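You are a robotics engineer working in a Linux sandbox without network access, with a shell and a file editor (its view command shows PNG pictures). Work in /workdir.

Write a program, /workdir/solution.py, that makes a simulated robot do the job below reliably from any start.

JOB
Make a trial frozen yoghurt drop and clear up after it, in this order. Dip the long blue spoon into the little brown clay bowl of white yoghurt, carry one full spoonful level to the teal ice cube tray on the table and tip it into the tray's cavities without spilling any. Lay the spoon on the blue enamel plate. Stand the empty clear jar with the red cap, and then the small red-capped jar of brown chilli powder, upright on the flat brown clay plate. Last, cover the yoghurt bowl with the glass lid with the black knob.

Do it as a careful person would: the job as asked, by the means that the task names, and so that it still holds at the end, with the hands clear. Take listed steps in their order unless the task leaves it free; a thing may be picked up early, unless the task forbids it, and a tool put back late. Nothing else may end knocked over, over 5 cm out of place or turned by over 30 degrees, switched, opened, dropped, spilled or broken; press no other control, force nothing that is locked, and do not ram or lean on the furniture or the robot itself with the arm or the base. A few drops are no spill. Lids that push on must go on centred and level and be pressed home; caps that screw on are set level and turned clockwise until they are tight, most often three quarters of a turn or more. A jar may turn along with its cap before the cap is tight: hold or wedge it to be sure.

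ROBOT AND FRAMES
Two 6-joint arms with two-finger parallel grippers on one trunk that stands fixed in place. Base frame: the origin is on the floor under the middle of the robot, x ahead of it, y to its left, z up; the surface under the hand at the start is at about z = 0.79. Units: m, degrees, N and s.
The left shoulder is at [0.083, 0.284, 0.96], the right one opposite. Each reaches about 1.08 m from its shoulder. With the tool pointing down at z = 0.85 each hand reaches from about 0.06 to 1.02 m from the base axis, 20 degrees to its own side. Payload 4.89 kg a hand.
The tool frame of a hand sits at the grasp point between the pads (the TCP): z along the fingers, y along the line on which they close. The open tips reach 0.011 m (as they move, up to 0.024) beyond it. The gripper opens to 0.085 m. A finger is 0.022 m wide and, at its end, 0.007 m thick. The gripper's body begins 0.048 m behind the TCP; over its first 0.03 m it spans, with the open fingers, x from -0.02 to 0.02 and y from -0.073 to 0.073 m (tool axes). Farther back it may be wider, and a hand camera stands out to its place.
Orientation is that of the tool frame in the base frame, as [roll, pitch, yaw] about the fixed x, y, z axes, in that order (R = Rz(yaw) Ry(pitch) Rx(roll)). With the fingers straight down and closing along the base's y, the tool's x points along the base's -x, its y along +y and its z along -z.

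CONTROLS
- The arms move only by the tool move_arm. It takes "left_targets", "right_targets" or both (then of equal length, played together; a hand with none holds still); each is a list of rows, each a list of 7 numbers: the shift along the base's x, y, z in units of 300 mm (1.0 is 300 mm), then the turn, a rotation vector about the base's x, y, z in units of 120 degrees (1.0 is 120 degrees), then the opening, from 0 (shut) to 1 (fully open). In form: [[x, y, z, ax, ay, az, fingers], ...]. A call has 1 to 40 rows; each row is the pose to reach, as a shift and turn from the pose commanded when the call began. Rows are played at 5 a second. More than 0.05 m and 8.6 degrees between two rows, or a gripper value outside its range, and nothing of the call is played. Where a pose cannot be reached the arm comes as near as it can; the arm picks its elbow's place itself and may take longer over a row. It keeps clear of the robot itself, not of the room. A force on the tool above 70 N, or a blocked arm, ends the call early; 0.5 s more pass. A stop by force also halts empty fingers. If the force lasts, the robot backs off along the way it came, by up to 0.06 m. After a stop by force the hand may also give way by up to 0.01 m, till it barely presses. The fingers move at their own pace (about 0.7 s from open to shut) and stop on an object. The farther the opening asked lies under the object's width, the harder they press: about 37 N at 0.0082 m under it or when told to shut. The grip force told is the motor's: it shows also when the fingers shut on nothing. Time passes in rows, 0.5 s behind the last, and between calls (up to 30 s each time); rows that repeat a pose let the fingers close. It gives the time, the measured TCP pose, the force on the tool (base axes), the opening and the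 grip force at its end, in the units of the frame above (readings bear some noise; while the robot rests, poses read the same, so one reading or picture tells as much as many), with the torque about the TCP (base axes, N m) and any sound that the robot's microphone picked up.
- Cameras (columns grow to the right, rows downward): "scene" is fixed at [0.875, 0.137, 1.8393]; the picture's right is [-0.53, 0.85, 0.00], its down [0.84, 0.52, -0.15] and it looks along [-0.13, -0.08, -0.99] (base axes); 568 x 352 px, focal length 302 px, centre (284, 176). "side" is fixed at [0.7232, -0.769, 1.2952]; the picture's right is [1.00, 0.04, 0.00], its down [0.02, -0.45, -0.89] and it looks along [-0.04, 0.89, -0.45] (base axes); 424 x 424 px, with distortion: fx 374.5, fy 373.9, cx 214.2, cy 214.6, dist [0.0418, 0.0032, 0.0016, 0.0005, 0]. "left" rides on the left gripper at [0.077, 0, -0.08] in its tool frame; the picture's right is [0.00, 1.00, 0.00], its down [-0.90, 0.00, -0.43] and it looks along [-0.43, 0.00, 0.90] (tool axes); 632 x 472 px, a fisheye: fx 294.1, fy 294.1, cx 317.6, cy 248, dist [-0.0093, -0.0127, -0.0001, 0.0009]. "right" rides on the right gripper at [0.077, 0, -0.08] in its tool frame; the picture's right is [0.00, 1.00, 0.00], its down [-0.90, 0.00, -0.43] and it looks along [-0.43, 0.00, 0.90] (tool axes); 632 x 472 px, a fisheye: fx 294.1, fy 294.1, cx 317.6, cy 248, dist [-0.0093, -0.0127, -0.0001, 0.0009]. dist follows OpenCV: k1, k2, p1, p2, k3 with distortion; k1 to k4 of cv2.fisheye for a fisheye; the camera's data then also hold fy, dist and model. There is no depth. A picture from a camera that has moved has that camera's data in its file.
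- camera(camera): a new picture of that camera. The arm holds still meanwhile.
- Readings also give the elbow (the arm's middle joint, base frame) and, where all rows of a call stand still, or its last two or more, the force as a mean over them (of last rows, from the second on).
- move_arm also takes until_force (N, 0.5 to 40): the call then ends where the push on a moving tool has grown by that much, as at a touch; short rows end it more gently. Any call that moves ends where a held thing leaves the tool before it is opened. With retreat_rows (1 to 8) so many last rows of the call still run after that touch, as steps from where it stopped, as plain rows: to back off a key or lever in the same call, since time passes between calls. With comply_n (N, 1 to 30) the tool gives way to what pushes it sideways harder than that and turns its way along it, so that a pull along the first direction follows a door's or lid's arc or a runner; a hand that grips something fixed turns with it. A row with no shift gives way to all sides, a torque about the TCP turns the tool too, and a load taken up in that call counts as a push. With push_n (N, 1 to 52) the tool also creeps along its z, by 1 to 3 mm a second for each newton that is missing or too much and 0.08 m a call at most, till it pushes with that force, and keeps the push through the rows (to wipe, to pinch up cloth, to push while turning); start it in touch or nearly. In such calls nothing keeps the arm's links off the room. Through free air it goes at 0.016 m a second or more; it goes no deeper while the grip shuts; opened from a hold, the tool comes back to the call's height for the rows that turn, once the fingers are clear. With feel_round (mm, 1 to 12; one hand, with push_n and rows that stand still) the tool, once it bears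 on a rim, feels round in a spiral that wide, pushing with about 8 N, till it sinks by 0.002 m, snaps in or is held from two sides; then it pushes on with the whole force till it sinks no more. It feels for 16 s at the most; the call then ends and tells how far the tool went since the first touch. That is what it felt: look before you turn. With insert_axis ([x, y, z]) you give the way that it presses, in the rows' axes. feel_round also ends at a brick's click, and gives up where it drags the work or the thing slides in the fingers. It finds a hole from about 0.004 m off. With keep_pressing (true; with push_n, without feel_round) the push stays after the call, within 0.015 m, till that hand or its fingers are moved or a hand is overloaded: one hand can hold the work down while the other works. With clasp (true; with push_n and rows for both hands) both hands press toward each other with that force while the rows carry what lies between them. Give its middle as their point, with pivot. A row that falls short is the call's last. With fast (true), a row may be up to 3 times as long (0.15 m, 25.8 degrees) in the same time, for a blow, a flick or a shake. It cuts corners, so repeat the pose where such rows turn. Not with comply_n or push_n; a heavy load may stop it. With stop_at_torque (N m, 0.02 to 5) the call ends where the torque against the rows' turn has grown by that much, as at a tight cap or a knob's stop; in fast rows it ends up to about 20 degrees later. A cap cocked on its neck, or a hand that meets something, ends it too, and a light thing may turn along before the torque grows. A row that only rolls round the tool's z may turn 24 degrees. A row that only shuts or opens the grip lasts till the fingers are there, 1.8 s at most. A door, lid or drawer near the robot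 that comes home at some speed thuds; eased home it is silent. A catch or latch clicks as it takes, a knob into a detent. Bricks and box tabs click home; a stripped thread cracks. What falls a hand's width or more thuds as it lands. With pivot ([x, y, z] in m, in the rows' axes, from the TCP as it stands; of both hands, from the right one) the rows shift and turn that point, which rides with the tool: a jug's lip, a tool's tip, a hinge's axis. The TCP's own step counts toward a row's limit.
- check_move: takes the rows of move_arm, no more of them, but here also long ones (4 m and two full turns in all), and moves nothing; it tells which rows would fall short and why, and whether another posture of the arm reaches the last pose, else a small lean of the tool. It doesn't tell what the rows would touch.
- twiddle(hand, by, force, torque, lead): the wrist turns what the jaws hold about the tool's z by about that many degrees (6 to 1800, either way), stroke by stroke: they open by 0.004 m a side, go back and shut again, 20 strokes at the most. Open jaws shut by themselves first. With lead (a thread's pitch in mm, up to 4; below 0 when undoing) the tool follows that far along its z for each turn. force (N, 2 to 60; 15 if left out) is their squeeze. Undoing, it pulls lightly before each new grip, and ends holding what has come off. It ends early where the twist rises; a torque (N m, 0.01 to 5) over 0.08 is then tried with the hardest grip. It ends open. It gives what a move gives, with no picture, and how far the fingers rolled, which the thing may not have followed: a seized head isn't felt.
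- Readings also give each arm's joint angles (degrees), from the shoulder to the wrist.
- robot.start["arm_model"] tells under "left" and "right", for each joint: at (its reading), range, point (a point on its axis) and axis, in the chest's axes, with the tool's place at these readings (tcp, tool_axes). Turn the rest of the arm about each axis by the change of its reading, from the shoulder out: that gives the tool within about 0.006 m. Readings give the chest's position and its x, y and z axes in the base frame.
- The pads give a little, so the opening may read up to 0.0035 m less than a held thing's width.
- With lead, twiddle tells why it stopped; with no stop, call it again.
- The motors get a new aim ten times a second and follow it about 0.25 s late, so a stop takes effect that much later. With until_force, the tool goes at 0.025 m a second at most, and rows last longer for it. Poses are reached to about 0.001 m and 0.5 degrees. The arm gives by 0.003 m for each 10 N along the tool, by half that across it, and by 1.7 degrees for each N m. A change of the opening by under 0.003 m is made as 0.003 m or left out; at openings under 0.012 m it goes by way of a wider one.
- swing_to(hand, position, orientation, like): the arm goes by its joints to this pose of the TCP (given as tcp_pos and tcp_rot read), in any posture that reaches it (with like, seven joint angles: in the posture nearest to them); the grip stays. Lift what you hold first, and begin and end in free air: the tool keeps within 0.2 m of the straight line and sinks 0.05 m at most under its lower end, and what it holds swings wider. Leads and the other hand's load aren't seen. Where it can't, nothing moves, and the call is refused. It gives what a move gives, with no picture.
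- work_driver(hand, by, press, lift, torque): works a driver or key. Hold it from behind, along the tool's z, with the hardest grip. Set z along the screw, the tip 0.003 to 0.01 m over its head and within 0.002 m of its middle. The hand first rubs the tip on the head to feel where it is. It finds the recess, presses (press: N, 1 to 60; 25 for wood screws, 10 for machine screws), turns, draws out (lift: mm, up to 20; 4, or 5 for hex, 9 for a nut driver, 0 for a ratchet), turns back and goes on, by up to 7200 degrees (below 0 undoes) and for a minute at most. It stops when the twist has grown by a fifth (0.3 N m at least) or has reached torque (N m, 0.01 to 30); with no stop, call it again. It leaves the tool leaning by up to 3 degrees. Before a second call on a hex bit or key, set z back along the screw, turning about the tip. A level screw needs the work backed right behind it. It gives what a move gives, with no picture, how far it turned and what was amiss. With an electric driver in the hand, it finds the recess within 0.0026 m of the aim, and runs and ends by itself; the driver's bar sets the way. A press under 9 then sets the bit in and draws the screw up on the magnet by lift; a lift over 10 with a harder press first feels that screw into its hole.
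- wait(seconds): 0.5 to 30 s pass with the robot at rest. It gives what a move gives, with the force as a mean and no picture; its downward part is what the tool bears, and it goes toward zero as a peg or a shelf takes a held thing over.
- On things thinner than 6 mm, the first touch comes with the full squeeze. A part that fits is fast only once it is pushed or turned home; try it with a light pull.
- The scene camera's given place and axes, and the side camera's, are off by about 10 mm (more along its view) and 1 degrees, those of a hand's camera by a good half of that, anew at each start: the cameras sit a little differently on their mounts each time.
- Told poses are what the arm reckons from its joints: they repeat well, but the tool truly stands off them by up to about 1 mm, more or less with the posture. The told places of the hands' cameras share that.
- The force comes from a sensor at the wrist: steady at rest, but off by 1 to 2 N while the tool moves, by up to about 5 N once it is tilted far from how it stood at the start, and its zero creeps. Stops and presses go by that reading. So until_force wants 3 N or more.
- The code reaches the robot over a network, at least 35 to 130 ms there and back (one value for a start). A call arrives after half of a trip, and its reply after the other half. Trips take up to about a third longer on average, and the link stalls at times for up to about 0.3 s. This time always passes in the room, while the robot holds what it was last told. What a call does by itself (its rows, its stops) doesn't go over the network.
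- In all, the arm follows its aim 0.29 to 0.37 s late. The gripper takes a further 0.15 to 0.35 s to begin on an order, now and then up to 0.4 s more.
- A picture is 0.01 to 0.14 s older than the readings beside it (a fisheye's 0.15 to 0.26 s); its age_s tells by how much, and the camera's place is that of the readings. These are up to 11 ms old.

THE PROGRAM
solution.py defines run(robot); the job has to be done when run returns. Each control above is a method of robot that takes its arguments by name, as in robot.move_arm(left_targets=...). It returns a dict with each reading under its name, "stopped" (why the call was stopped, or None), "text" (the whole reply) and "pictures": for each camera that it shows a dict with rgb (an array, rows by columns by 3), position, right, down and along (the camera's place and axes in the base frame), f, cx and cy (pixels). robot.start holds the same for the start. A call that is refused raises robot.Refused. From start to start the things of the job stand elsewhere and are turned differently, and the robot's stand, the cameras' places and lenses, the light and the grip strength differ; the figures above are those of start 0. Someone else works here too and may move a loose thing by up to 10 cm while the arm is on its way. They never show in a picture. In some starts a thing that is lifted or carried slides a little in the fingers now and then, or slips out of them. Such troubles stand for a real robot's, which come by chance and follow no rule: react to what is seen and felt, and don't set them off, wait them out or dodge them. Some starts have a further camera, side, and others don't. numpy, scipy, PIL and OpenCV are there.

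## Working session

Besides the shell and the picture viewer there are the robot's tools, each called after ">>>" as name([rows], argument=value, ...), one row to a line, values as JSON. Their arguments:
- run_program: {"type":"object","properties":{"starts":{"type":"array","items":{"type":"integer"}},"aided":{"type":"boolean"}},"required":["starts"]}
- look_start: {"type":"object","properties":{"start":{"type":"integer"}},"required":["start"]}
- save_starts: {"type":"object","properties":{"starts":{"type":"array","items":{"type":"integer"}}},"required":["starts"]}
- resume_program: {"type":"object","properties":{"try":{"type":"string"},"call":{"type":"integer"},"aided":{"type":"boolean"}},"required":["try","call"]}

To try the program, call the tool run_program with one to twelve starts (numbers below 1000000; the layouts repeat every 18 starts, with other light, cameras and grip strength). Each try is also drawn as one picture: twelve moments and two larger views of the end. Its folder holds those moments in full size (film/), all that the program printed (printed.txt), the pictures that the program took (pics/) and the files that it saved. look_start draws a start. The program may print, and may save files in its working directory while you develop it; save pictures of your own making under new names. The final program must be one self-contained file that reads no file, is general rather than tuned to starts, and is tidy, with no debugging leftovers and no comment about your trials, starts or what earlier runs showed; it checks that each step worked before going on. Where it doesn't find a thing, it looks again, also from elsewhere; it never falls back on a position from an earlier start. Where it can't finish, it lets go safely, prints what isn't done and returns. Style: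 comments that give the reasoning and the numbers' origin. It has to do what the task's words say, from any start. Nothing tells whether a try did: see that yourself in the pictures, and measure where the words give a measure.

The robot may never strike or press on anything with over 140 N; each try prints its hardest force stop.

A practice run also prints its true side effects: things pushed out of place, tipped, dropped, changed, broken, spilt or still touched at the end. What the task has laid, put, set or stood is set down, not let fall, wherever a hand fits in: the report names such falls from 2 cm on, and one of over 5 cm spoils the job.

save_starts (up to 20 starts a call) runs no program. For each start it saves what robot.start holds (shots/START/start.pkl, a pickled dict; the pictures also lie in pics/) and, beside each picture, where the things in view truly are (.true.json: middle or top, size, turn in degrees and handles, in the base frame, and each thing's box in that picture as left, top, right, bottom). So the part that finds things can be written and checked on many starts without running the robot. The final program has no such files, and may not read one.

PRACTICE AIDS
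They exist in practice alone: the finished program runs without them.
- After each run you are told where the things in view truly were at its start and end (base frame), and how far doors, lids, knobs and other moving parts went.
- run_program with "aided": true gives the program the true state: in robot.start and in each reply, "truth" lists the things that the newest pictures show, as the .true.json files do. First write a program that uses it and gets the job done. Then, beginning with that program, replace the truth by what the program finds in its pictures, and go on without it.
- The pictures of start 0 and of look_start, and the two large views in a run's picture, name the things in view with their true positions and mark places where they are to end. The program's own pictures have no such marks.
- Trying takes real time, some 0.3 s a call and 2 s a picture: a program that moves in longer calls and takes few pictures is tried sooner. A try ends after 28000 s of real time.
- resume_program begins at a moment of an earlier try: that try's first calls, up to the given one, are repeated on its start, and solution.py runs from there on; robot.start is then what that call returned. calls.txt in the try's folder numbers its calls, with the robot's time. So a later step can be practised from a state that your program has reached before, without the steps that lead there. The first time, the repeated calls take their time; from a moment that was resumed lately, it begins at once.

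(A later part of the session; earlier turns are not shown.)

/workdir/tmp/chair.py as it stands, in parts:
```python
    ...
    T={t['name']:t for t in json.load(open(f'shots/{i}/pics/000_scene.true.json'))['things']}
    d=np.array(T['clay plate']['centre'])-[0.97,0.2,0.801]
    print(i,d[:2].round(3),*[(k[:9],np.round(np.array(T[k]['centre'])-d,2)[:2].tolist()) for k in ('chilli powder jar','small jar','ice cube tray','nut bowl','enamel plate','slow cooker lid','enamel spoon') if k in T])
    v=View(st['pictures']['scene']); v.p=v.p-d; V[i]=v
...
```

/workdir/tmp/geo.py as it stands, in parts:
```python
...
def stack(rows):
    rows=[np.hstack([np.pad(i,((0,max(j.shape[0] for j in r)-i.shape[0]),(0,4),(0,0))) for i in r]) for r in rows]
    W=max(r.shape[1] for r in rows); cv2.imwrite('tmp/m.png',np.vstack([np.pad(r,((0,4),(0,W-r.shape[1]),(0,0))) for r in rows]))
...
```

View /workdir/tmp/m.png

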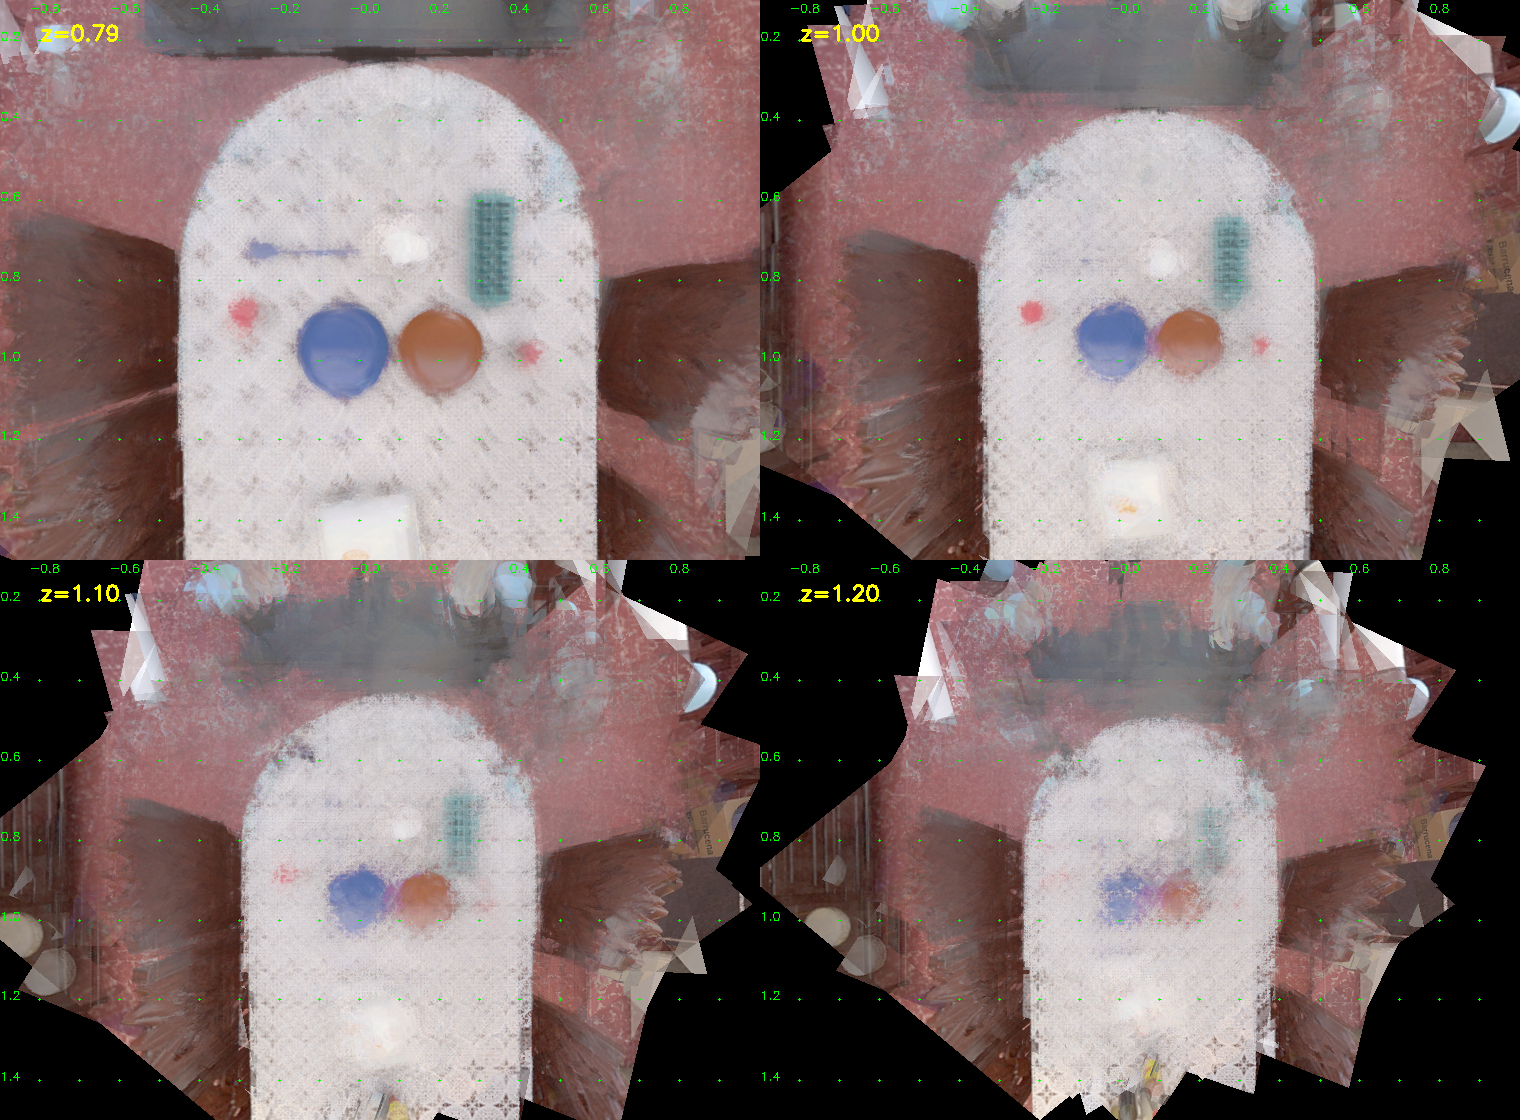

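```bash
cd /workdir; ls runs/002_start0/*.pkl runs/003_start0/*.pkl; python3 - <<'E'
import pickle,cv2,numpy as np,glob
fs=['runs/002_start0/p05*','runs/002_start0/p10*','runs/002_start0/p11*','runs/002_start0/p13*','runs/003_start0/p02*','runs/003_start0/p04*']
ims=[]
for f in fs:
    r,l=pickle.load(open(glob.glob(f)[0],'rb')); ims.append(list(r['pictures'].values())[0]['rgb'][...,::-1])
cv2.imwrite('tmp/m.png',np.vstack([np.hstack(ims[:3]),np.hstack(ims[3:])]))
print({k:v for k,v in list(r['pictures'].values())[0].items() if k!='rgb'}); print(list(l))
st=pickle.load(open('shots/0/start.pkl','rb')); print({k:v for k,v in st['pictures']['scene'].items() if k!='rgb'})
E
```

```text
runs/002_start0/p01_left_tray.pkl
runs/002_start0/p02_left_tray.pkl
runs/002_start0/p03_left_bowl.pkl
runs/002_start0/p04_left_bowl.pkl
runs/002_start0/p05_right_spoon.pkl
runs/002_start0/p06_right_spoon.pkl
runs/002_start0/p07_right_spoonside.pkl
runs/002_start0/p08_right_spoonside.pkl
runs/002_start0/p09_right_bowlside.pkl
runs/002_start0/p10_right_jarside.pkl
runs/002_start0/p11_right_lid.pkl
runs/002_start0/p12_right_lidside.pkl
runs/002_start0/p13_left_chilli.pkl
runs/002_start0/p14_left_plate.pkl
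runs/002_start0/p15_left_plate.pkl
runs/003_start0/p01_scene_.pkl
runs/003_start0/p02_left_pre.pkl
runs/003_start0/p03_left_held.pkl
runs/003_start0/p04_left_held.pkl
runs/003_start0/p05_scene_.pkl
runs/003_start0/p06_right_over.pkl
{'position': array([0.7188, 0.037 , 0.9204]), 'right': array([1.    , 0.0038, 0.0017]), 'down': array([ 0.0027, -0.9037,  0.4283]), 'along': array([ 0.0031, -0.4283, -0.9037]), 'f': 294.1, 'cx': 317.6, 'cy': 248.0, 'fy': 294.1, 'dist': array([-0.0093, -0.0127, -0.0001,  0.0009]), 'model': 'fisheye', 'age_s': 0.231}
['stopped', 'text', 'time', 'left_tcp_pos', 'left_tcp_rot', 'left_force', 'left_mean force', 'left_torque', 'left_gripper_width', 'left_finger_force', 'left_joint angles', 'left_elbow', 'right_tcp_pos', 'right_tcp_rot', 'right_force', 'right_mean force', 'right_torque', 'right_gripper_width', 'right_finger_force', 'right_joint angles', 'right_elbow', 'chest position', 'chest axes', 'truth']
{'position': array([0.875 , 0.137 , 1.8393]), 'right': array([-0.5311,  0.8473,  0.    ]), 'down': array([ 0.8375,  0.5249, -0.152 ]), 'along': array([-0.1288, -0.0807, -0.9884]), 'f': 302.1, 'cx': 284.0, 'cy': 176.0, 'age_s': 0.042}
```

View /workdir/tmp/m.png

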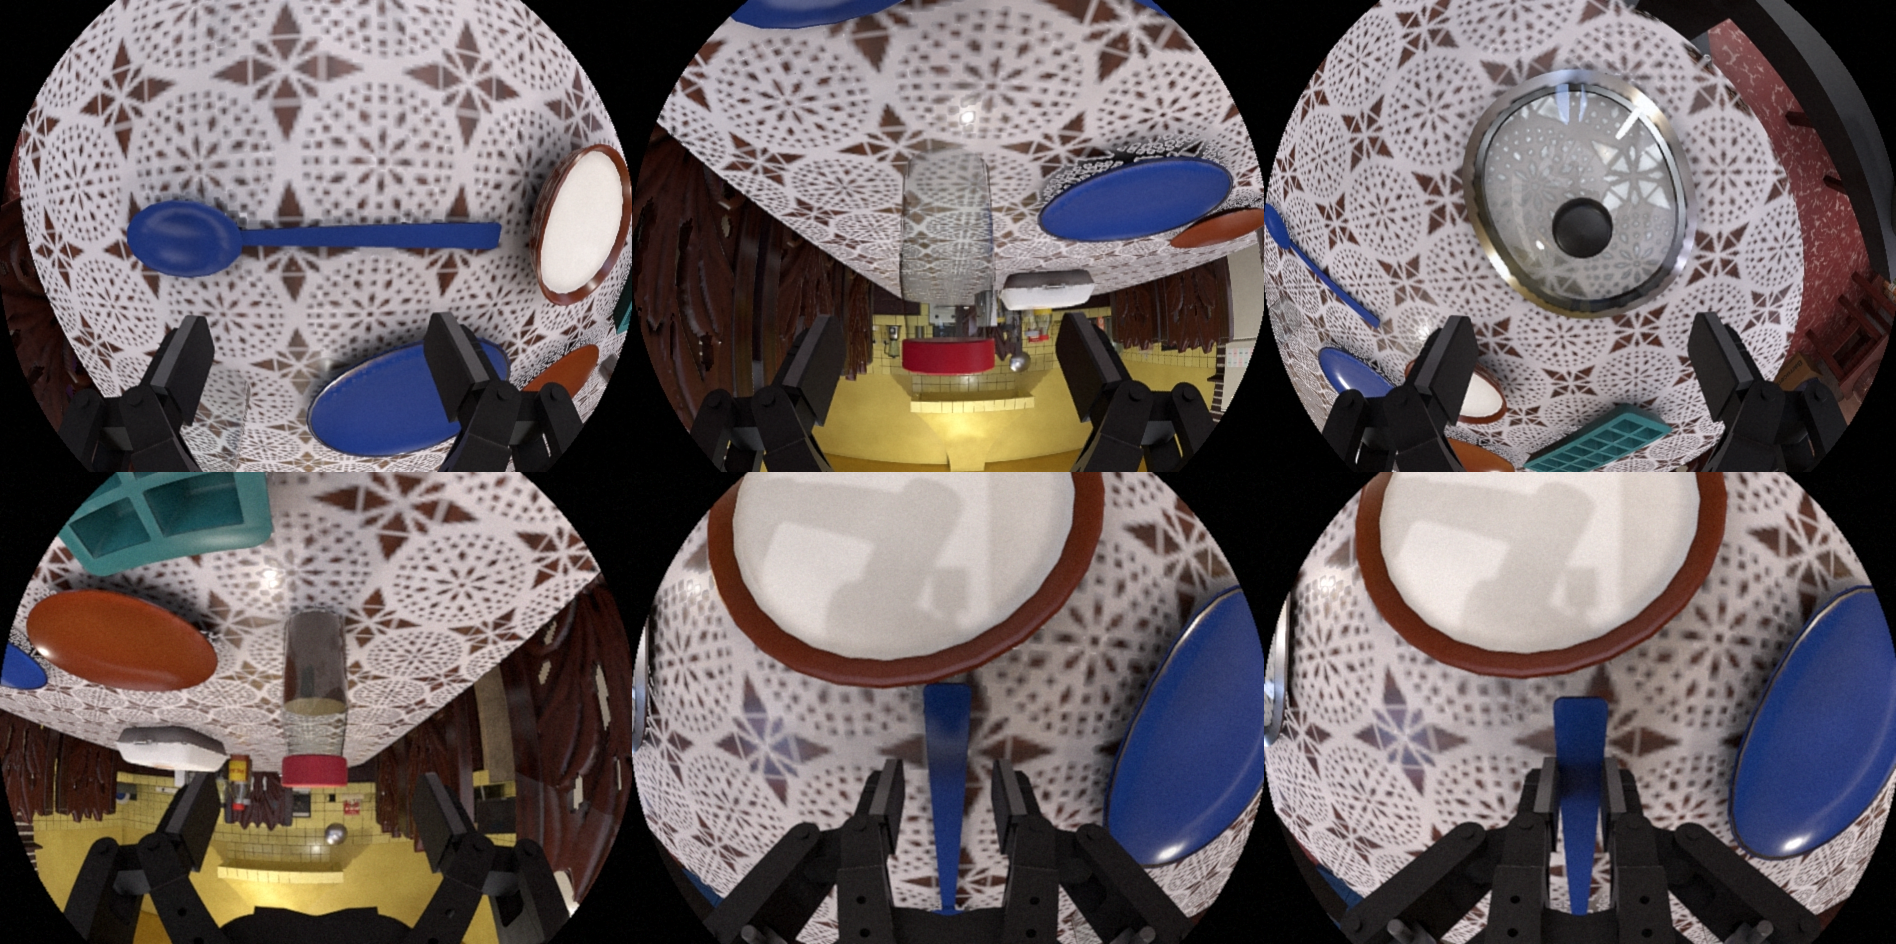

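```bash
cd /workdir; cat > dev/a_model.py <<'E'
"""Make a trial frozen yoghurt drop and clear up after it.

The things are found by colour and outline in the pictures of the overhead
camera and the two hand cameras, whose mounting errors are first measured on
the lace cloth. Every move is checked beforehand against a model of the arms,
every thing is looked at again just before it is touched, and every step is
confirmed by sight or by feel before the next one begins.

A hand pose is (x, y, z, heading, lean): the fingers close along a level line
and point down, leaning by `lean` degrees toward `heading`. The place of a
thing is (x, y, z, heading, lean) too, of the middle of its underside.
"""
import itertools
from dataclasses import dataclass

import cv2
import numpy as np
from scipy.optimize import least_squares
from scipy.spatial.transform import Rotation

TABLE = 0.79                    # given with the job; heights are then felt by touch
HANDS = ('left', 'right')
FULL_OPENING = 0.085
WORK_AREA = (0.15, 1.25, -0.65, 0.75)   # x and y limits of what the arms can reach


class Trouble(Exception):
    """A step did not go as planned; it may be tried again."""


# ---------------------------------------------------------------- geometry

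def wrap(degrees):
    return (degrees + 180) % 360 - 180


def toward(heading):
    """Level unit vector(s) of a heading."""
    a = np.radians(heading)
    return np.stack([np.cos(a), np.sin(a), np.zeros_like(a)], -1)


def bearing(vector):
    return np.degrees(np.arctan2(vector[..., 1], vector[..., 0]))


def length(vector):
    return np.linalg.norm(vector, axis=-1)


def axes(place):
    """Axes (as columns) of a place: x along its heading, raised by its lean."""
    place = np.asarray(place, float)
    ahead, lean = toward(place[..., 3]), np.radians(place[..., 4:5])
    x = ahead * np.cos(lean) + np.sin(lean) * (0, 0, 1)
    y = toward(place[..., 3] + 90)
    return np.stack([x, y, np.cross(x, y)], -1)


def tool_axes(pose):
    """Axes of the tool frame; the hand camera sits behind the heading."""
    return axes(pose) * (-1, 1, -1)


def in_room(place, points):
    """Points given in a thing's own axes, in the base frame."""
    return place[:3] + np.asarray(points, float) @ axes(place).T


def shifted(pose, by):
    moved = np.array(pose, float)
    moved[..., :3] += by
    return moved


def raised(pose, by):
    return shifted(pose, (0, 0, by))


def line(*poses, step=0.04, turn=7.0):
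    """Rows through these poses (without the first), inside move_arm's row limits."""
    rows = []
    for a, b in zip(poses, poses[1:]):
        change = np.subtract(b, a)
        count = int(np.ceil(max(length(change[:3]) / step, length(change[3:]) / turn)))
        rows += [a + change * (i + 1) / count for i in range(count)]
    return np.array(rows or [poses[-1]], float)


# --------------------------------------------------------------- arm model

# Lengths read from robot.start["arm_model"]: two mirrored six-joint arms.
ARM_BASE = {'left': np.array([0.06, 0.42, 0.96]), 'right': np.array([0.06, -0.42, 0.96])}
INWARD = {'left': -1, 'right': 1}
UPPER_ARM, FOREARM, WRIST_SIDE, WRIST_LINK, TOOL_LENGTH = 0.425, 0.3922, 0.134, 0.0997, 0.2422
# The joints' ranges, narrowed so that elbow and wrist stay off their stretched postures.
JOINT_LOW = np.array([-100, -60, 14, -60, 12, -171])
JOINT_HIGH = np.array([100, 105, 158, 268, 168, 171])


def solve_arm(hand, poses):
    """Elbow-up posture for each pose: degrees left to the nearest joint limit
    (negative if out of reach) and the elbow and the three wrist joints."""
    poses, side = np.atleast_2d(poses), INWARD[hand]
    tool, base = tool_axes(poses), ARM_BASE[hand]
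    wrist3 = poses[:, :3] - TOOL_LENGTH * tool[:, :, 2]
    span = np.maximum(length((wrist3 - base)[:, :2]), WRIST_SIDE)
    swing = bearing(wrist3 - base) - np.degrees(np.arcsin(side * WRIST_SIDE / span))
    ahead, across = toward(swing), toward(swing + 90)
    link = np.cross(tool[:, :, 2], across)
    link /= length(link)[:, None] + 1e-9
    wrist2 = wrist3 - WRIST_LINK * link
    wrist1 = wrist2 - side * WRIST_SIDE * across
    out, up = ((wrist1 - base) * ahead).sum(1), wrist1[:, 2] - base[2]
    cosine = (out ** 2 + up ** 2 - UPPER_ARM ** 2 - FOREARM ** 2) / (2 * UPPER_ARM * FOREARM)
    bend = np.arccos(np.clip(cosine, -1, 1))
    stoop = np.arctan2(out, up) - np.arctan2(FOREARM * np.sin(bend), UPPER_ARM + FOREARM * np.cos(bend))
    joints = np.degrees([
        np.radians(side * swing), stoop, bend,
        stoop + bend + np.arctan2(link[:, 2], (link * ahead).sum(1)),
        np.arccos(side * (tool[:, :, 2] * across).sum(1)),
        side * np.arctan2((tool[:, :, 1] * link).sum(1), -(tool[:, :, 0] * link).sum(1))]).T
    margin = np.minimum(joints - JOINT_LOW, JOINT_HIGH - joints).min(1)
    elbow = base + UPPER_ARM * (ahead * np.sin(stoop)[:, None] + np.cos(stoop)[:, None] * (0, 0, 1))
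    return margin, (elbow, wrist1, wrist2, wrist3)


def unwound(hand, pose):
    """The pose with its heading within half a turn of the arm's own direction,
    so that blending two poses never takes the wrist through its end stop."""
    pose = np.array(pose, float)
    own = bearing(pose[..., :3] - ARM_BASE[hand]) - 10 * INWARD[hand]
    pose[..., 3] = own + wrap(pose[..., 3] - own)
    return pose


def fingertip(opening):
    """How far the tips reach beyond the TCP: 0.024 m shut, 0.011 m fully open."""
    return 0.024 - 0.013 * (opening / FULL_OPENING) ** 2


def arm_balls(hand, poses, opening):
    """Balls (x, y, z, radius) that enclose gripper, camera and arm, for each pose."""
    poses = np.atleast_2d(poses)
    half, tip = opening / 2, fingertip(opening)
    finger = [(0, half + 0.003, tip - 0.011, 0.011), (0, half + 0.007, tip - 0.028, 0.013),
              (0, half + 0.016, tip - 0.055, 0.02), (0, 0.052, -0.068, 0.024)]
    own = np.array(finger + [(x, -y, z, r) for x, y, z, r in finger]
                   + [(0, 0, -0.072, 0.024), (0.077, 0, -0.092, 0.028), (0.045, 0, -0.125, 0.03)]
                   + [(0, 0, z, 0.047) for z in np.arange(-0.11, -0.29, -0.04)])
    centres = [poses[:, None, :3] + own[:, :3] @ tool_axes(poses).transpose(0, 2, 1)]
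    radii = list(own[:, 3])
    elbow, wrist1, wrist2, wrist3 = solve_arm(hand, poses)[1]
    beside = wrist2 - wrist1                  # the upper arm runs beside the forearm's plane
    for a, b, radius, count in ((wrist3, wrist2 + 0.4 * (wrist2 - wrist3), 0.05, 3),
                                (wrist2, wrist1 - 0.15 * beside, 0.05, 4),
                                (wrist1, elbow, 0.048, 9), (elbow, elbow + beside, 0.07, 3),
                                (elbow + beside, ARM_BASE[hand] + beside, 0.065, 7)):
        centres.append(a[:, None] + (b - a)[:, None] * np.linspace(0, 1, count)[:, None])
        radii += [radius] * count
    centres = np.concatenate(centres, 1)
    return np.dstack([centres, np.broadcast_to(radii, centres.shape[:2])])


# ------------------------------------------------------------------ things

@dataclass(eq=False)
class Thing:
    """Measures of one thing, in metres, about the middle of its underside."""
    name: str
    colour: str
    rings: list             # edges of the coloured part; the outermost in a view is its outline
    solids: list            # upright prisms: (middle x, half length, half width, rounding, top)
    is_round: bool = True
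    sunken: bool = False    # the colour is seen through an opening: the innermost edge counts
    width: float = 0.0      # where it is gripped

    @property
    def height(self):
        return max(solid[4] for solid in self.solids)


def circle(radius, z):
    return radius * toward(np.arange(0, 360, 5)) + (0, 0, z)


def polygon(corners, count=120):
    """Evenly spaced points round a closed, anticlockwise list of corners."""
    corners = np.array(list(corners) + [corners[0]], float)
    run = np.r_[0, np.cumsum(length(np.diff(corners, axis=0)))]
    at = (np.arange(count) + 0.5) * run[-1] / count
    return np.stack([np.interp(at, run, column) for column in corners.T], -1)


def rectangle(x, y, z):
    return polygon([(x, y, z), (-x, y, z), (-x, -y, z), (x, -y, z)])


def spoon_rim(angles):
    """Points on the oval rim of the spoon's bowl; angle 0 is its tip."""
    return toward(angles) * (0.0475, 0.0295, 0) + (0.098, 0, 0.008)


# All sizes were measured in close, calibrated views of the things.
SPOON = Thing('spoon', 'blue',
              [polygon([(-0.1385, 0.0105, 0.005), (-0.1385, -0.0105, 0.005),
                        *spoon_rim(np.linspace(-169, 169, 27))], 160)],
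              [(-0.04, 0.098, 0.011, 0, 0.008), (0.098, 0.018, 0, 0.03, 0.012)],
              is_round=False, width=0.0205)
BOWL = Thing('yoghurt bowl', 'white', [circle(0.0627, 0.032), circle(0.0645, 0.041)],
             [(0, 0, 0, 0.069, 0.041)], sunken=True)
TRAY = Thing('ice cube tray', 'teal', [rectangle(0.135, 0.0525, 0.031), rectangle(0.135, 0.0525, 0.002)],
             [(0, 0.135, 0.0525, 0, 0.032)], is_round=False)
BLUE_PLATE = Thing('enamel plate', 'blue', [circle(0.113, 0.02)], [(0, 0, 0, 0.115, 0.021)])
CLAY_PLATE = Thing('clay plate', 'clay', [circle(0.105, 0.02)], [(0, 0, 0, 0.105, 0.021)])
EMPTY_JAR = Thing('empty jar', 'red', [circle(0.032, 0.149), circle(0.032, 0.129)],
                  [(0, 0, 0, 0.034, 0.149)], width=0.064)
CHILLI_JAR = Thing('chilli jar', 'red', [circle(0.023, 0.129), circle(0.023, 0.109)],
                   [(0, 0, 0, 0.025, 0.129)], width=0.046)
LID = Thing('glass lid', 'black', [circle(0.021, 0.061), circle(0.0215, 0.047)],
            [(0, 0, 0, 0.115, 0.02), (0, 0, 0, 0.07, 0.033), (0, 0, 0, 0.022, 0.063)], width=0.043)
THINGS = (SPOON, BOWL, TRAY, BLUE_PLATE, CLAY_PLATE, EMPTY_JAR, CHILLI_JAR, LID)


def distance_to(thing, place, points):
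    """Distance from points to a thing that stands at this place (negative inside)."""
    local = (points - place[:3]) @ axes(place)
    gaps = []
    for middle, half_x, half_y, rounding, top in thing.solids:
        x, y = abs(local[..., 0] - middle) - half_x, abs(local[..., 1]) - half_y
        aside = np.hypot(np.maximum(x, 0), np.maximum(y, 0)) + np.minimum(np.maximum(x, y), 0) - rounding
        above = local[..., 2] - top
        gaps.append(np.hypot(np.maximum(aside, 0), np.maximum(above, 0))
                    + np.minimum(np.maximum(aside, above), 0))
    return np.min(gaps, 0)

E
cat > dev/b_vision.py <<'E'

# ----------------------------------------------------------------- cameras

def ramp(value, low, high):
    return np.clip((value - low) / (high - low), 0, 1)


def colour_map(colour, rgb):
    """How well each pixel fits a colour (0 to 1); rgb is relative to the white cloth."""
    r, g, b = np.moveaxis(rgb, -1, 0)
    most, least = rgb.max(-1), rgb.min(-1)
    scale = most + 0.1                        # keeps the noise of dark pixels from counting as hue
    if colour == 'blue':
        return ramp((b - np.maximum(r, g)) / scale, 0.08, 0.26)
    if colour == 'teal':
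        return ramp((g - r) / scale, 0.04, 0.2) * ramp((b - g) / scale, 0.22, 0.12)
    if colour == 'red':
        return ramp((r - g) / scale, 0.3, 0.52) * ramp((g - b) / scale, 0.12, 0.04) * ramp(r, 0.3, 0.5)
    if colour == 'clay':
        return ramp((r - b) / scale, 0.25, 0.5) * ramp((g - b) / scale, 0.03, 0.1)
    if colour == 'black':
        return ramp(most, 0.6, 0.35) * ramp((most - least) / scale, 0.26, 0.16)
    return ramp(least, 0.3, 0.7)


def sample(image, pixels):
    pixels = np.asarray(pixels, np.float32)
    return cv2.remap(image, pixels[..., 0], pixels[..., 1], cv2.INTER_LINEAR)


def grid(area, z, cell):
    x, y = np.meshgrid(np.arange(*area[:2], cell), np.arange(*area[2:], cell), indexing='ij')
    return np.stack([x, y, np.full_like(x, z)], -1)


class View:
    """One picture, its camera's geometry, and which of its pixels show the room."""

    def __init__(self, camera, picture, mount, arms):
        self.camera = camera
        self.told_position = np.array(picture['position'], float)
        u, _, vt = np.linalg.svd(np.transpose([picture[key] for key in ('right', 'down', 'along')]))
        self.told_axes = u @ vt
        self.focal = np.array([picture['f'], picture.get('fy', picture['f'])])
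        self.centre = np.array([picture['cx'], picture['cy']])
        self.fisheye = picture.get('model') == 'fisheye'
        self.dist = np.array(picture.get('dist', np.zeros(5)), float)
        self.remount(mount)
        rgb = np.asarray(picture['rgb'], np.float32)
        few = rgb[::4, ::4].reshape(-1, 3)    # the cloth is the bulk of what is bright
        self.rgb = rgb / np.median(few[few.min(1) >= np.percentile(few.min(1), 80)], 0).clip(1)
        self.clear = self.unhidden(arms)
        self.maps = {}

    def remount(self, mount):
        """Correct the told camera pose by a shift and a turn in the camera's own axes."""
        self.position = self.told_position + self.told_axes @ mount[:3]
        self.axes = self.told_axes @ Rotation.from_rotvec(mount[3:]).as_matrix()

    def project(self, points):
        local = (np.asarray(points, float) - self.position) @ self.axes
        aside, k = length(local[..., :2]) + 1e-12, self.dist
        if self.fisheye:
            t = np.minimum(np.arctan2(aside, local[..., 2]), 1.6)
            radius = t * (1 + k[0] * t ** 2 + k[1] * t ** 4 + k[2] * t ** 6 + k[3] * t ** 8)
        else:
            t = aside / np.maximum(local[..., 2], aside / 3)
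            radius = t * (1 + k[0] * t ** 2 + k[1] * t ** 4 + k[4] * t ** 6)
        return local[..., :2] * (radius / aside)[..., None] * self.focal + self.centre

    def unhidden(self, arms):
        """Mask of the pixels not hidden by the robot; arms holds (pose, opening) by hand."""
        mask = np.zeros(self.rgb.shape[:2], np.uint8)
        if self.fisheye:                      # its round image ends 1.07 rad off the axis
            cv2.circle(mask, self.centre.astype(int).tolist(), int(1.03 * self.focal[0]), 1, -1)
        else:
            mask[:] = 1
        for hand, (pose, opening) in arms.items():
            if hand == self.camera:
                for corners in gripper_hulls(opening):
                    pixels = self.project(pose[:3] + corners @ tool_axes(pose).T)
                    cv2.fillConvexPoly(mask, cv2.convexHull(pixels.astype(np.int32)), 0)
                continue
            for ball in arm_balls(hand, pose, opening)[0]:
                across = np.linalg.svd((ball[:3] - self.position)[None])[2][1:]
                pixels = self.project(ball[:3] + circle(ball[3] + 0.008, 0)[::6, :2] @ across)
                if (ball[:3] - self.position) @ self.axes[:, 2] > 0:
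                    cv2.fillConvexPoly(mask, cv2.convexHull(pixels.astype(np.int32)), 0)
        return mask.astype(np.float32)

    def shows(self, colour, pixels):
        """The colour's strength at these pixels, and whether they are in clear view."""
        if colour not in self.maps:
            self.maps[colour] = colour_map(colour, self.rgb).astype(np.float32)
        return sample(self.maps[colour], pixels), sample(self.clear, pixels) > 0.99


def gripper_hulls(opening):
    """Corner points (tool axes) of the pads, linkages and palm, which a hand's camera sees."""
    half, tip = opening / 2, fingertip(opening) + 0.003
    parts = [(0.014, [(half - 0.003, tip), (half + 0.011, tip),
                      (half - 0.003, tip - 0.045), (half + 0.02, tip - 0.045)]),
             (0.022, [(half - 0.002, tip - 0.038), (half + 0.036, tip - 0.038), (0.002, -0.085), (0.08, -0.075)]),
             (0.04, [(0, -0.066), (0.04, -0.066), (0, -0.1), (0.04, -0.1)])]
    return [np.array([(x, side * y, z) for x in (-thick, thick) for y, z in section])
            for thick, section in parts for side in (-1, 1)]


def cloth_matches(a, b, slack):
    """Rays (camera axes) along which two views see the same patches of the lace.

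    Both are redrawn from straight above, where they differ by a small shift only.
    `slack` bounds that shift and stays well below the lace's period of 0.13 m."""
    cell = 0.003 if 'scene' in (a.camera, b.camera) else 0.0015    # about a pixel on the table
    half, reach = 14, int(slack / cell)
    points = grid(WORK_AREA, TABLE, cell)
    plans, clear = [], True
    for view in (a, b):
        pixels = view.project(points)
        plans.append(cv2.GaussianBlur(sample(view.rgb[..., 1], pixels), (0, 0), 1.0))
        clear = clear & (sample(view.clear, pixels) > 0.99)
        # Beyond 63 degrees from the vertical the lace is too foreshortened.
        clear = clear & (length(points - view.position) < 2.2 * (view.position[2] - TABLE))
    pairs, edge = [], half + reach
    for i, j in itertools.product(*(range(edge, size - edge, 18) for size in clear.shape)):
        patch = np.s_[i - half:i + half + 1, j - half:j + half + 1]
        if not clear[patch].all() or plans[0][patch].std() < 0.04 or plans[0][patch].mean() < 0.6:
            continue
        around = plans[1][i - edge:i + edge + 1, j - edge:j + edge + 1]
        score = cv2.matchTemplate(around, plans[0][patch], cv2.TM_CCOEFF_NORMED)
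        m, n = np.unravel_index(score.argmax(), score.shape)
        if score[m, n] > 0.8 and 0 < min(m, n) and max(m, n) < 2 * reach:
            peaks = [0.5 * (s[0] - s[2]) / (s[0] - 2 * s[1] + s[2] - 1e-9)
                     for s in (score[m - 1:m + 2, n], score[m, n - 1:n + 2])]
            shift = np.array([m + peaks[0] - reach, n + peaks[1] - reach, 0]) * cell
            pairs.append((points[i, j], points[i, j] + shift))
    pairs = np.reshape(pairs, (-1, 2, 3))
    return (pairs[:, 0] - a.position) @ a.axes, (pairs[:, 1] - b.position) @ b.axes


def calibrate(views):
    """Mounting errors of the cameras that make all views agree on the cloth."""
    cameras = sorted({view.camera for view in views})
    usual = np.tile([0.01] * 3 + [np.radians(1)] * 3, len(cameras))   # errors named with the job

    def on_table(view, rays):
        rays = rays @ view.axes.T
        return view.position[:2] + rays[:, :2] * (TABLE - view.position[2]) / rays[:, 2:]

    def misfit(errors, matches):
        for view in views:
            view.remount(errors.reshape(-1, 6)[cameras.index(view.camera)])
        gaps = [(on_table(a, rays[0]) - on_table(b, rays[1])).ravel() / 0.001 for a, b, rays in matches]
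        return np.concatenate(gaps + [errors / usual])

    errors = np.zeros(len(usual))
    for slack, tolerance in ((0.045, 4.0), (0.009, 0.7)):
        matches = [(a, b, cloth_matches(a, b, slack)) for a, b in itertools.combinations(views, 2)]
        errors = least_squares(misfit, errors, args=(matches,), loss='cauchy',
                               f_scale=tolerance, x_scale=usual).x
        left = misfit(errors, matches)
    if len(left) < 400 or np.median(abs(left)) > 1.5:
        raise Trouble('the cameras do not agree on the cloth')
    return dict(zip(cameras, errors.reshape(-1, 6)))


def find_cloth(view):
    """Outline (x, y corners) of the table's cloth: the largest bright patch from above."""
    cell = 0.005
    white, clear = view.shows('white', view.project(grid(WORK_AREA, TABLE, cell)))
    bright = (cv2.blur(white * clear, (5, 5)) > 0.5).astype(np.uint8)
    patches, _ = cv2.findContours(bright, cv2.RETR_EXTERNAL, cv2.CHAIN_APPROX_SIMPLE)
    if not patches:
        raise Trouble('the table is not in view')
    hull = cv2.convexHull(max(patches, key=cv2.contourArea))[:, 0, ::-1]
    return (hull * cell + WORK_AREA[::2]).astype(np.float32)


# ---------------------------------------------------------- finding things

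def candidates(thing, view, z, count=3):
    """Rough places where a patch of the thing's colour, size and shape shows."""
    cell, ring = 0.004, thing.rings[0]
    points = grid(WORK_AREA, z + ring[:, 2].mean(), cell)
    colour, clear = view.shows(thing.colour, view.project(points))
    clear = clear.astype(np.float32)
    size = int(length(ring[:, :2]).max() / cell) + 5

    def share(mask):
        total, seen = (cv2.filter2D(image, -1, mask / np.float32(mask.sum()), borderType=cv2.BORDER_CONSTANT)
                       for image in (colour * clear, clear))
        return total / np.maximum(seen, 0.6)

    headings = [0] if thing.is_round else np.arange(0, 360, 5)
    scores = []
    for heading in headings:
        corners = (ring @ axes([0, 0, 0, heading, 0]).T)[:, 1::-1] / cell + size
        inside = np.zeros((2 * size + 1, 2 * size + 1), np.uint8)
        cv2.fillPoly(inside, [np.round(corners * 16).astype(np.int32)], 1, shift=4)
        border = cv2.dilate(inside, np.ones((3, 3), np.uint8), iterations=1 if thing.sunken else 3) - inside
        scores.append(share(inside) - share(border))
    best, turned = np.max(scores, 0), np.argmax(scores, 0)
    places = []
    for _ in range(count):
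        at = np.unravel_index(best.argmax(), best.shape)
        if best[at] > 0.25:
            places.append(np.array([*points[at][:2], z, headings[turned[at]], 0]))
        best[length(points - points[at]) < 0.04] = 0
    return places


def edges(thing, view, place, slack):
    """Where the colour really ends, across each visible point of the expected outline.

    Gives the outline's points (own axes), their outward normals and the edges' pixels,
    the error to expect of each (pixels), and whether a clear edge was there at all."""
    rings = np.array(thing.rings)
    pixels = view.project(in_room(place, rings))
    run = np.roll(pixels[0], -1, 0) - np.roll(pixels[0], 1, 0)
    normal = run[:, ::-1] * (1, -1) / (length(run)[:, None] + 1e-9)
    normal *= np.sign(((pixels[0] - pixels[0].mean(0)) * normal).sum())
    outermost = ((pixels * normal).sum(-1) * (-1 if thing.sunken else 1)).argmax(0)
    points, pixels = (array[outermost, np.arange(len(normal))] for array in (rings, pixels))
    scale = view.focal[0] / length(in_room(place, points) - view.position)      # pixels a metre
    offsets = np.linspace(-1, 1, 41) * (slack * scale + 3)[:, None]
    colour, clear = view.shows(thing.colour, pixels[:, None] + offsets[..., None] * normal[:, None])
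    step = np.float32([[1, 2, 2, 2, 0, -2, -2, -2, -1]]) / 7
    fall = cv2.filter2D(colour, -1, step, borderType=cv2.BORDER_REPLICATE)
    at = fall.argmax(1)
    found = pixels + offsets[np.arange(len(at)), at][:, None] * normal
    seen = clear.all(1)
    return [array[seen] for array in (points, normal, found, 0.5 + 0.0006 * scale, fall.max(1) > 0.3)]


def fit(thing, views, place_of, guess, slacks=(0.012, 0.005, 0.003)):
    """Adjust the numbers behind place_of until the outline lies on the edges in all views.

    Gives them, and the share of the visible outline that lies on an edge."""
    def misses(numbers, found):
        place = place_of(numbers)
        return np.concatenate([((view.project(in_room(place, points)) - pixels) * normal).sum(1) / error
                               for view, (points, normal, pixels, error, _) in zip(views, found)])

    numbers = np.array(guess, float)
    for slack in slacks:
        found = [edges(thing, view, place_of(numbers), slack) for view in views]
        sharp = np.concatenate([item[4] for item in found])
        if sharp.sum() < 0.2 * len(thing.rings[0]):
            return numbers, 0.0
        numbers = least_squares(lambda n: misses(n, found)[sharp], numbers, loss='cauchy',
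                                f_scale=slack / 0.003, x_scale='jac', max_nfev=15).x
    return numbers, np.mean(sharp & (abs(misses(numbers, found)) < 2.5))


def fit_standing(thing, views, place):
    """Refine the place of a thing that stands level at a known height."""
    free = [0, 1] if thing.is_round else [0, 1, 3]

    def place_of(numbers):
        result = np.array(place, float)
        result[free] = numbers
        return result

    numbers, quality = fit(thing, views, place_of, place[free])
    return place_of(numbers), quality

E
cat > tmp/common.py <<'E'
exec(open('dev/a_model.py').read()); exec(open('dev/b_vision.py').read())
import pickle,json,glob,time
np.set_printoptions(suppress=True,linewidth=200,precision=4)
NAMES={SPOON:'enamel spoon',BOWL:'nut bowl',TRAY:'ice cube tray',BLUE_PLATE:'enamel plate',CLAY_PLATE:'clay plate',EMPTY_JAR:'small jar',CHILLI_JAR:'chilli powder jar',LID:'slow cooker lid'}
def pose_of(l,h):
    R=Rotation.from_euler('xyz',l[h+'_tcp_rot'],degrees=True).as_matrix()
    return np.array([*l[h+'_tcp_pos'],bearing(R[:,1])-90,np.degrees(np.arctan2(-R[2,0],-R[2,2]))])
def arms_of(l): return {h:(pose_of(l,h),l[h+'_gripper_width']) for h in HANDS}
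def load(f):
    r,l=pickle.load(open(f,'rb')); c=list(r['pictures'])[0]; return View(c,r['pictures'][c],np.zeros(6),arms_of(l))
def start(i):
    st=pickle.load(open(f'shots/{i}/start.pkl','rb')); T={}
    for c in ('scene','left','right','side'): T.update({t['name']:t for t in json.load(open(f'shots/{i}/pics/000_{c}.true.json'))['things']})
    return [View(c,st['pictures'][c],np.zeros(6),arms_of(st)) for c in('scene','left','right')],T
def show(v,things=(),z=1):
    im=(v.rgb*200).clip(0,255); im[v.clear<0.5]=im[v.clear<0.5]*0.8+(0,50,0); im=im.astype(np.uint8)[...,::-1].copy()
    if z!=1: im=cv2.resize(im,None,fx=z,fy=z,interpolation=cv2.INTER_CUBIC)
    for t,p in things:
        for u in ((v.project(in_room(p,np.array(t.rings))).reshape(-1,2)+0.5)*z-0.5): cv2.circle(im,tuple(np.round(u*8).astype(int).tolist()),4,(0,255,255),-1,cv2.LINE_AA,3)
    return im
def sheet(ims,n):
    H=max(i.shape[0] for i in ims); W=max(i.shape[1] for i in ims); ims=[np.pad(i,((0,H-i.shape[0]),(0,W-i.shape[1]),(0,0))) for i in ims]
    while len(ims)%n: ims.append(ims[0]*0)
    cv2.imwrite('tmp/m.png',np.vstack([np.hstack(ims[i:i+n]) for i in range(0,len(ims),n)]))
E
cat > tmp/t1.py <<'E'
exec(open('tmp/common.py').read())
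S,T=start(0); R={f.split('/')[-1][:3]:load(f) for f in glob.glob('runs/002_start0/p*.pkl')}
t=time.time(); M=calibrate(S+[R[k] for k in ('p01','p02','p03','p05','p06','p11')]); print(time.time()-t,M)
for v in R.values(): v.remount(M[v.camera])
P=[]
for th in THINGS:
    t=time.time(); o=[fit_standing(th,S,c) for c in candidates(th,S[0],TABLE)]; print(th.name,T[NAMES[th]]['centre'],[(p[[0,1,3]],round(q,2)) for p,q in o],round(time.time()-t,2))
    P.append((th,max(o,key=lambda x:x[1])[0]))
    for k in sorted(R):
        p,q=fit_standing(th,[R[k]],P[-1][1])
        if q>0: print('    ',k,p[[0,1,3]],round(q,2))
X=[load(glob.glob(f'runs/003_start0/{k}*')[0]) for k in('p02','p04')]
for v in X: v.remount(M[v.camera])
sheet([show(v,P) for v in S+[R['p13']]+X],3); pickle.dump(M,open('tmp/M0.pkl','wb'))
E
python3 tmp/t1.py
```

```text
9.44131326675415 {'left': array([-0.0009, -0.0014, -0.0069, -0.0061,  0.0059, -0.0056]), 'right': array([ 0.0009, -0.0041,  0.0067,  0.0029,  0.0026,  0.0104]), 'scene': array([ 0.0076, -0.0067,  0.0155, -0.0087,  0.0081, -0.0159])}
spoon [0.72, -0.139, 0.793] [(array([  0.7181,  -0.1387, 270.0494]), np.float64(0.95)), (array([ 0.7195, -0.3344, 90.6524]), np.float64(0.39)), (array([  0.7181,  -0.1387, 270.0575]), np.float64(0.94))] 0.95
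     p02 [  0.7188  -0.1519 270.2917] 0.73
     p03 [  0.7186  -0.1355 270.1032] 0.94
     p04 [  0.7163  -0.1571 269.6092] 1.0
     p05 [  0.7178  -0.1389 270.1243] 0.99
     p06 [  0.7074  -0.1852 269.9794] 0.52
     p07 [  0.6973  -0.1552 270.49  ] 0.52
     p08 [  0.7002  -0.1777 270.6111] 0.72
     p11 [  0.7051  -0.1526 272.4441] 0.59
yoghurt bowl [0.7, 0.078, 0.811] [(array([0.698 , 0.0777, 0.    ]), np.float64(0.98)), (array([ 0.4336, -0.2156,  0.    ]), np.float64(0.27)), (array([ 0.7751, -0.0927,  0.    ]), np.float64(0.13))] 0.15
     p01 [0.6982 0.0811 0.    ] 0.95
     p02 [0.6981 0.0793 0.    ] 1.0
     p03 [0.6986 0.0778 0.    ] 1.0
     p04 [0.6973 0.0802 0.    ] 1.0
     p05 [0.6974 0.0745 0.    ] 0.9
     p09 [0.6916 0.0666 0.    ] 0.82
     p11 [0.6948 0.0775 0.    ] 1.0
ice cube tray [0.72, 0.32, 0.806] [(array([0.7192, 0.3182, 0.0875]), np.float64(0.83)), (array([0.7572, 0.3182, 0.0018]), np.float64(0.55)), (array([0.6961, 0.3182, 0.108 ]), np.float64(0.54))] 0.98
     p01 [0.7184 0.3174 0.0413] 0.96
     p02 [0.7173 0.3179 0.1219] 1.0
     p03 [ 0.7179  0.3328 -0.3734] 0.72
     p09 [ 0.7187  0.3146 -2.8213] 0.57
     p11 [0.7337 0.3199 0.4347] 0.36
     p12 [ 0.7726  0.3208 -3.1471] 0.84
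     p13 [0.7177 0.3119 0.7584] 0.8
     p14 [0.7161 0.323  0.0524] 0.8
     p15 [0.7115 0.326  4.7127] 0.62
enamel plate [0.918, -0.037, 0.801] [(array([ 0.9151, -0.0366,  0.    ]), np.float64(0.99)), (array([ 0.9151, -0.0366,  0.    ]), np.float64(0.98)), (array([ 0.915 , -0.0365,  0.    ]), np.float64(0.99))] 0.09
     p01 [ 0.9137 -0.0322  0.    ] 1.0
     p04 [ 0.9113 -0.0319  0.    ] 0.81
     p05 [ 0.9142 -0.0361  0.    ] 0.81
     p07 [ 0.8906 -0.0403  0.    ] 0.71
     p08 [ 0.8878 -0.0294  0.    ] 0.98
     p09 [ 0.9008 -0.0417  0.    ] 1.0
     p10 [ 0.9026 -0.043   0.    ] 0.72
     p12 [ 0.8864 -0.0457  0.    ] 1.0
     p13 [ 0.9112 -0.0292  0.    ] 1.0
     p14 [ 0.9083 -0.0338  0.    ] 1.0
     p15 [ 0.899  -0.0313  0.    ] 1.0
clay plate [0.97, 0.2, 0.801] [(array([0.9671, 0.1955, 0.    ]), np.float64(0.66)), (array([0.9364, 0.1949, 0.    ]), np.float64(0.17)), (array([0.9577, 0.2003, 0.    ]), np.float64(0.26))] 0.15
     p01 [0.9646 0.1961 0.    ] 0.84
     p04 [0.9657 0.1985 0.    ] 0.8
     p07 [0.9287 0.1478 0.    ] 0.76
     p09 [0.9493 0.166  0.    ] 0.78
     p10 [0.9449 0.1746 0.    ] 0.8
     p13 [0.9628 0.1988 0.    ] 0.68
     p14 [0.9653 0.1995 0.    ] 0.6
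     p15 [0.9591 0.1927 0.    ] 0.5
empty jar [0.88, -0.24, 0.854] [(array([ 0.8799, -0.2432,  0.    ]), np.float64(0.97)), (array([0.9521, 0.3768, 0.    ]), np.float64(0.25)), (array([ 0.6239, -0.6599,  0.    ]), 0.0)] 0.13
     p10 [ 0.8945 -0.2413  0.    ] 0.82
chilli jar [0.97, 0.39, 0.844] [(array([0.969 , 0.3909, 0.    ]), np.float64(0.76)), (array([ 0.9032, -0.2552,  0.    ]), np.float64(0.24)), (array([0.4085, 0.7351, 0.    ]), 0.0)] 0.09
     p09 [0.988  0.4158 0.    ] 0.78
     p13 [0.9696 0.3906 0.    ] 0.78
     p14 [0.9663 0.3867 0.    ] 1.0
glass lid [0.424, 0.063, 0.821] [(array([ 0.6923, -0.6603,  0.    ]), np.float64(0.4)), (array([0.7975, 0.595 , 0.    ]), np.float64(0.56)), (array([0.4231, 0.0618, 0.    ]), np.float64(0.91))] 0.14
     p11 [0.4229 0.0612 0.    ] 0.93
     p12 [0.4214 0.0589 0.    ] 0.64
```

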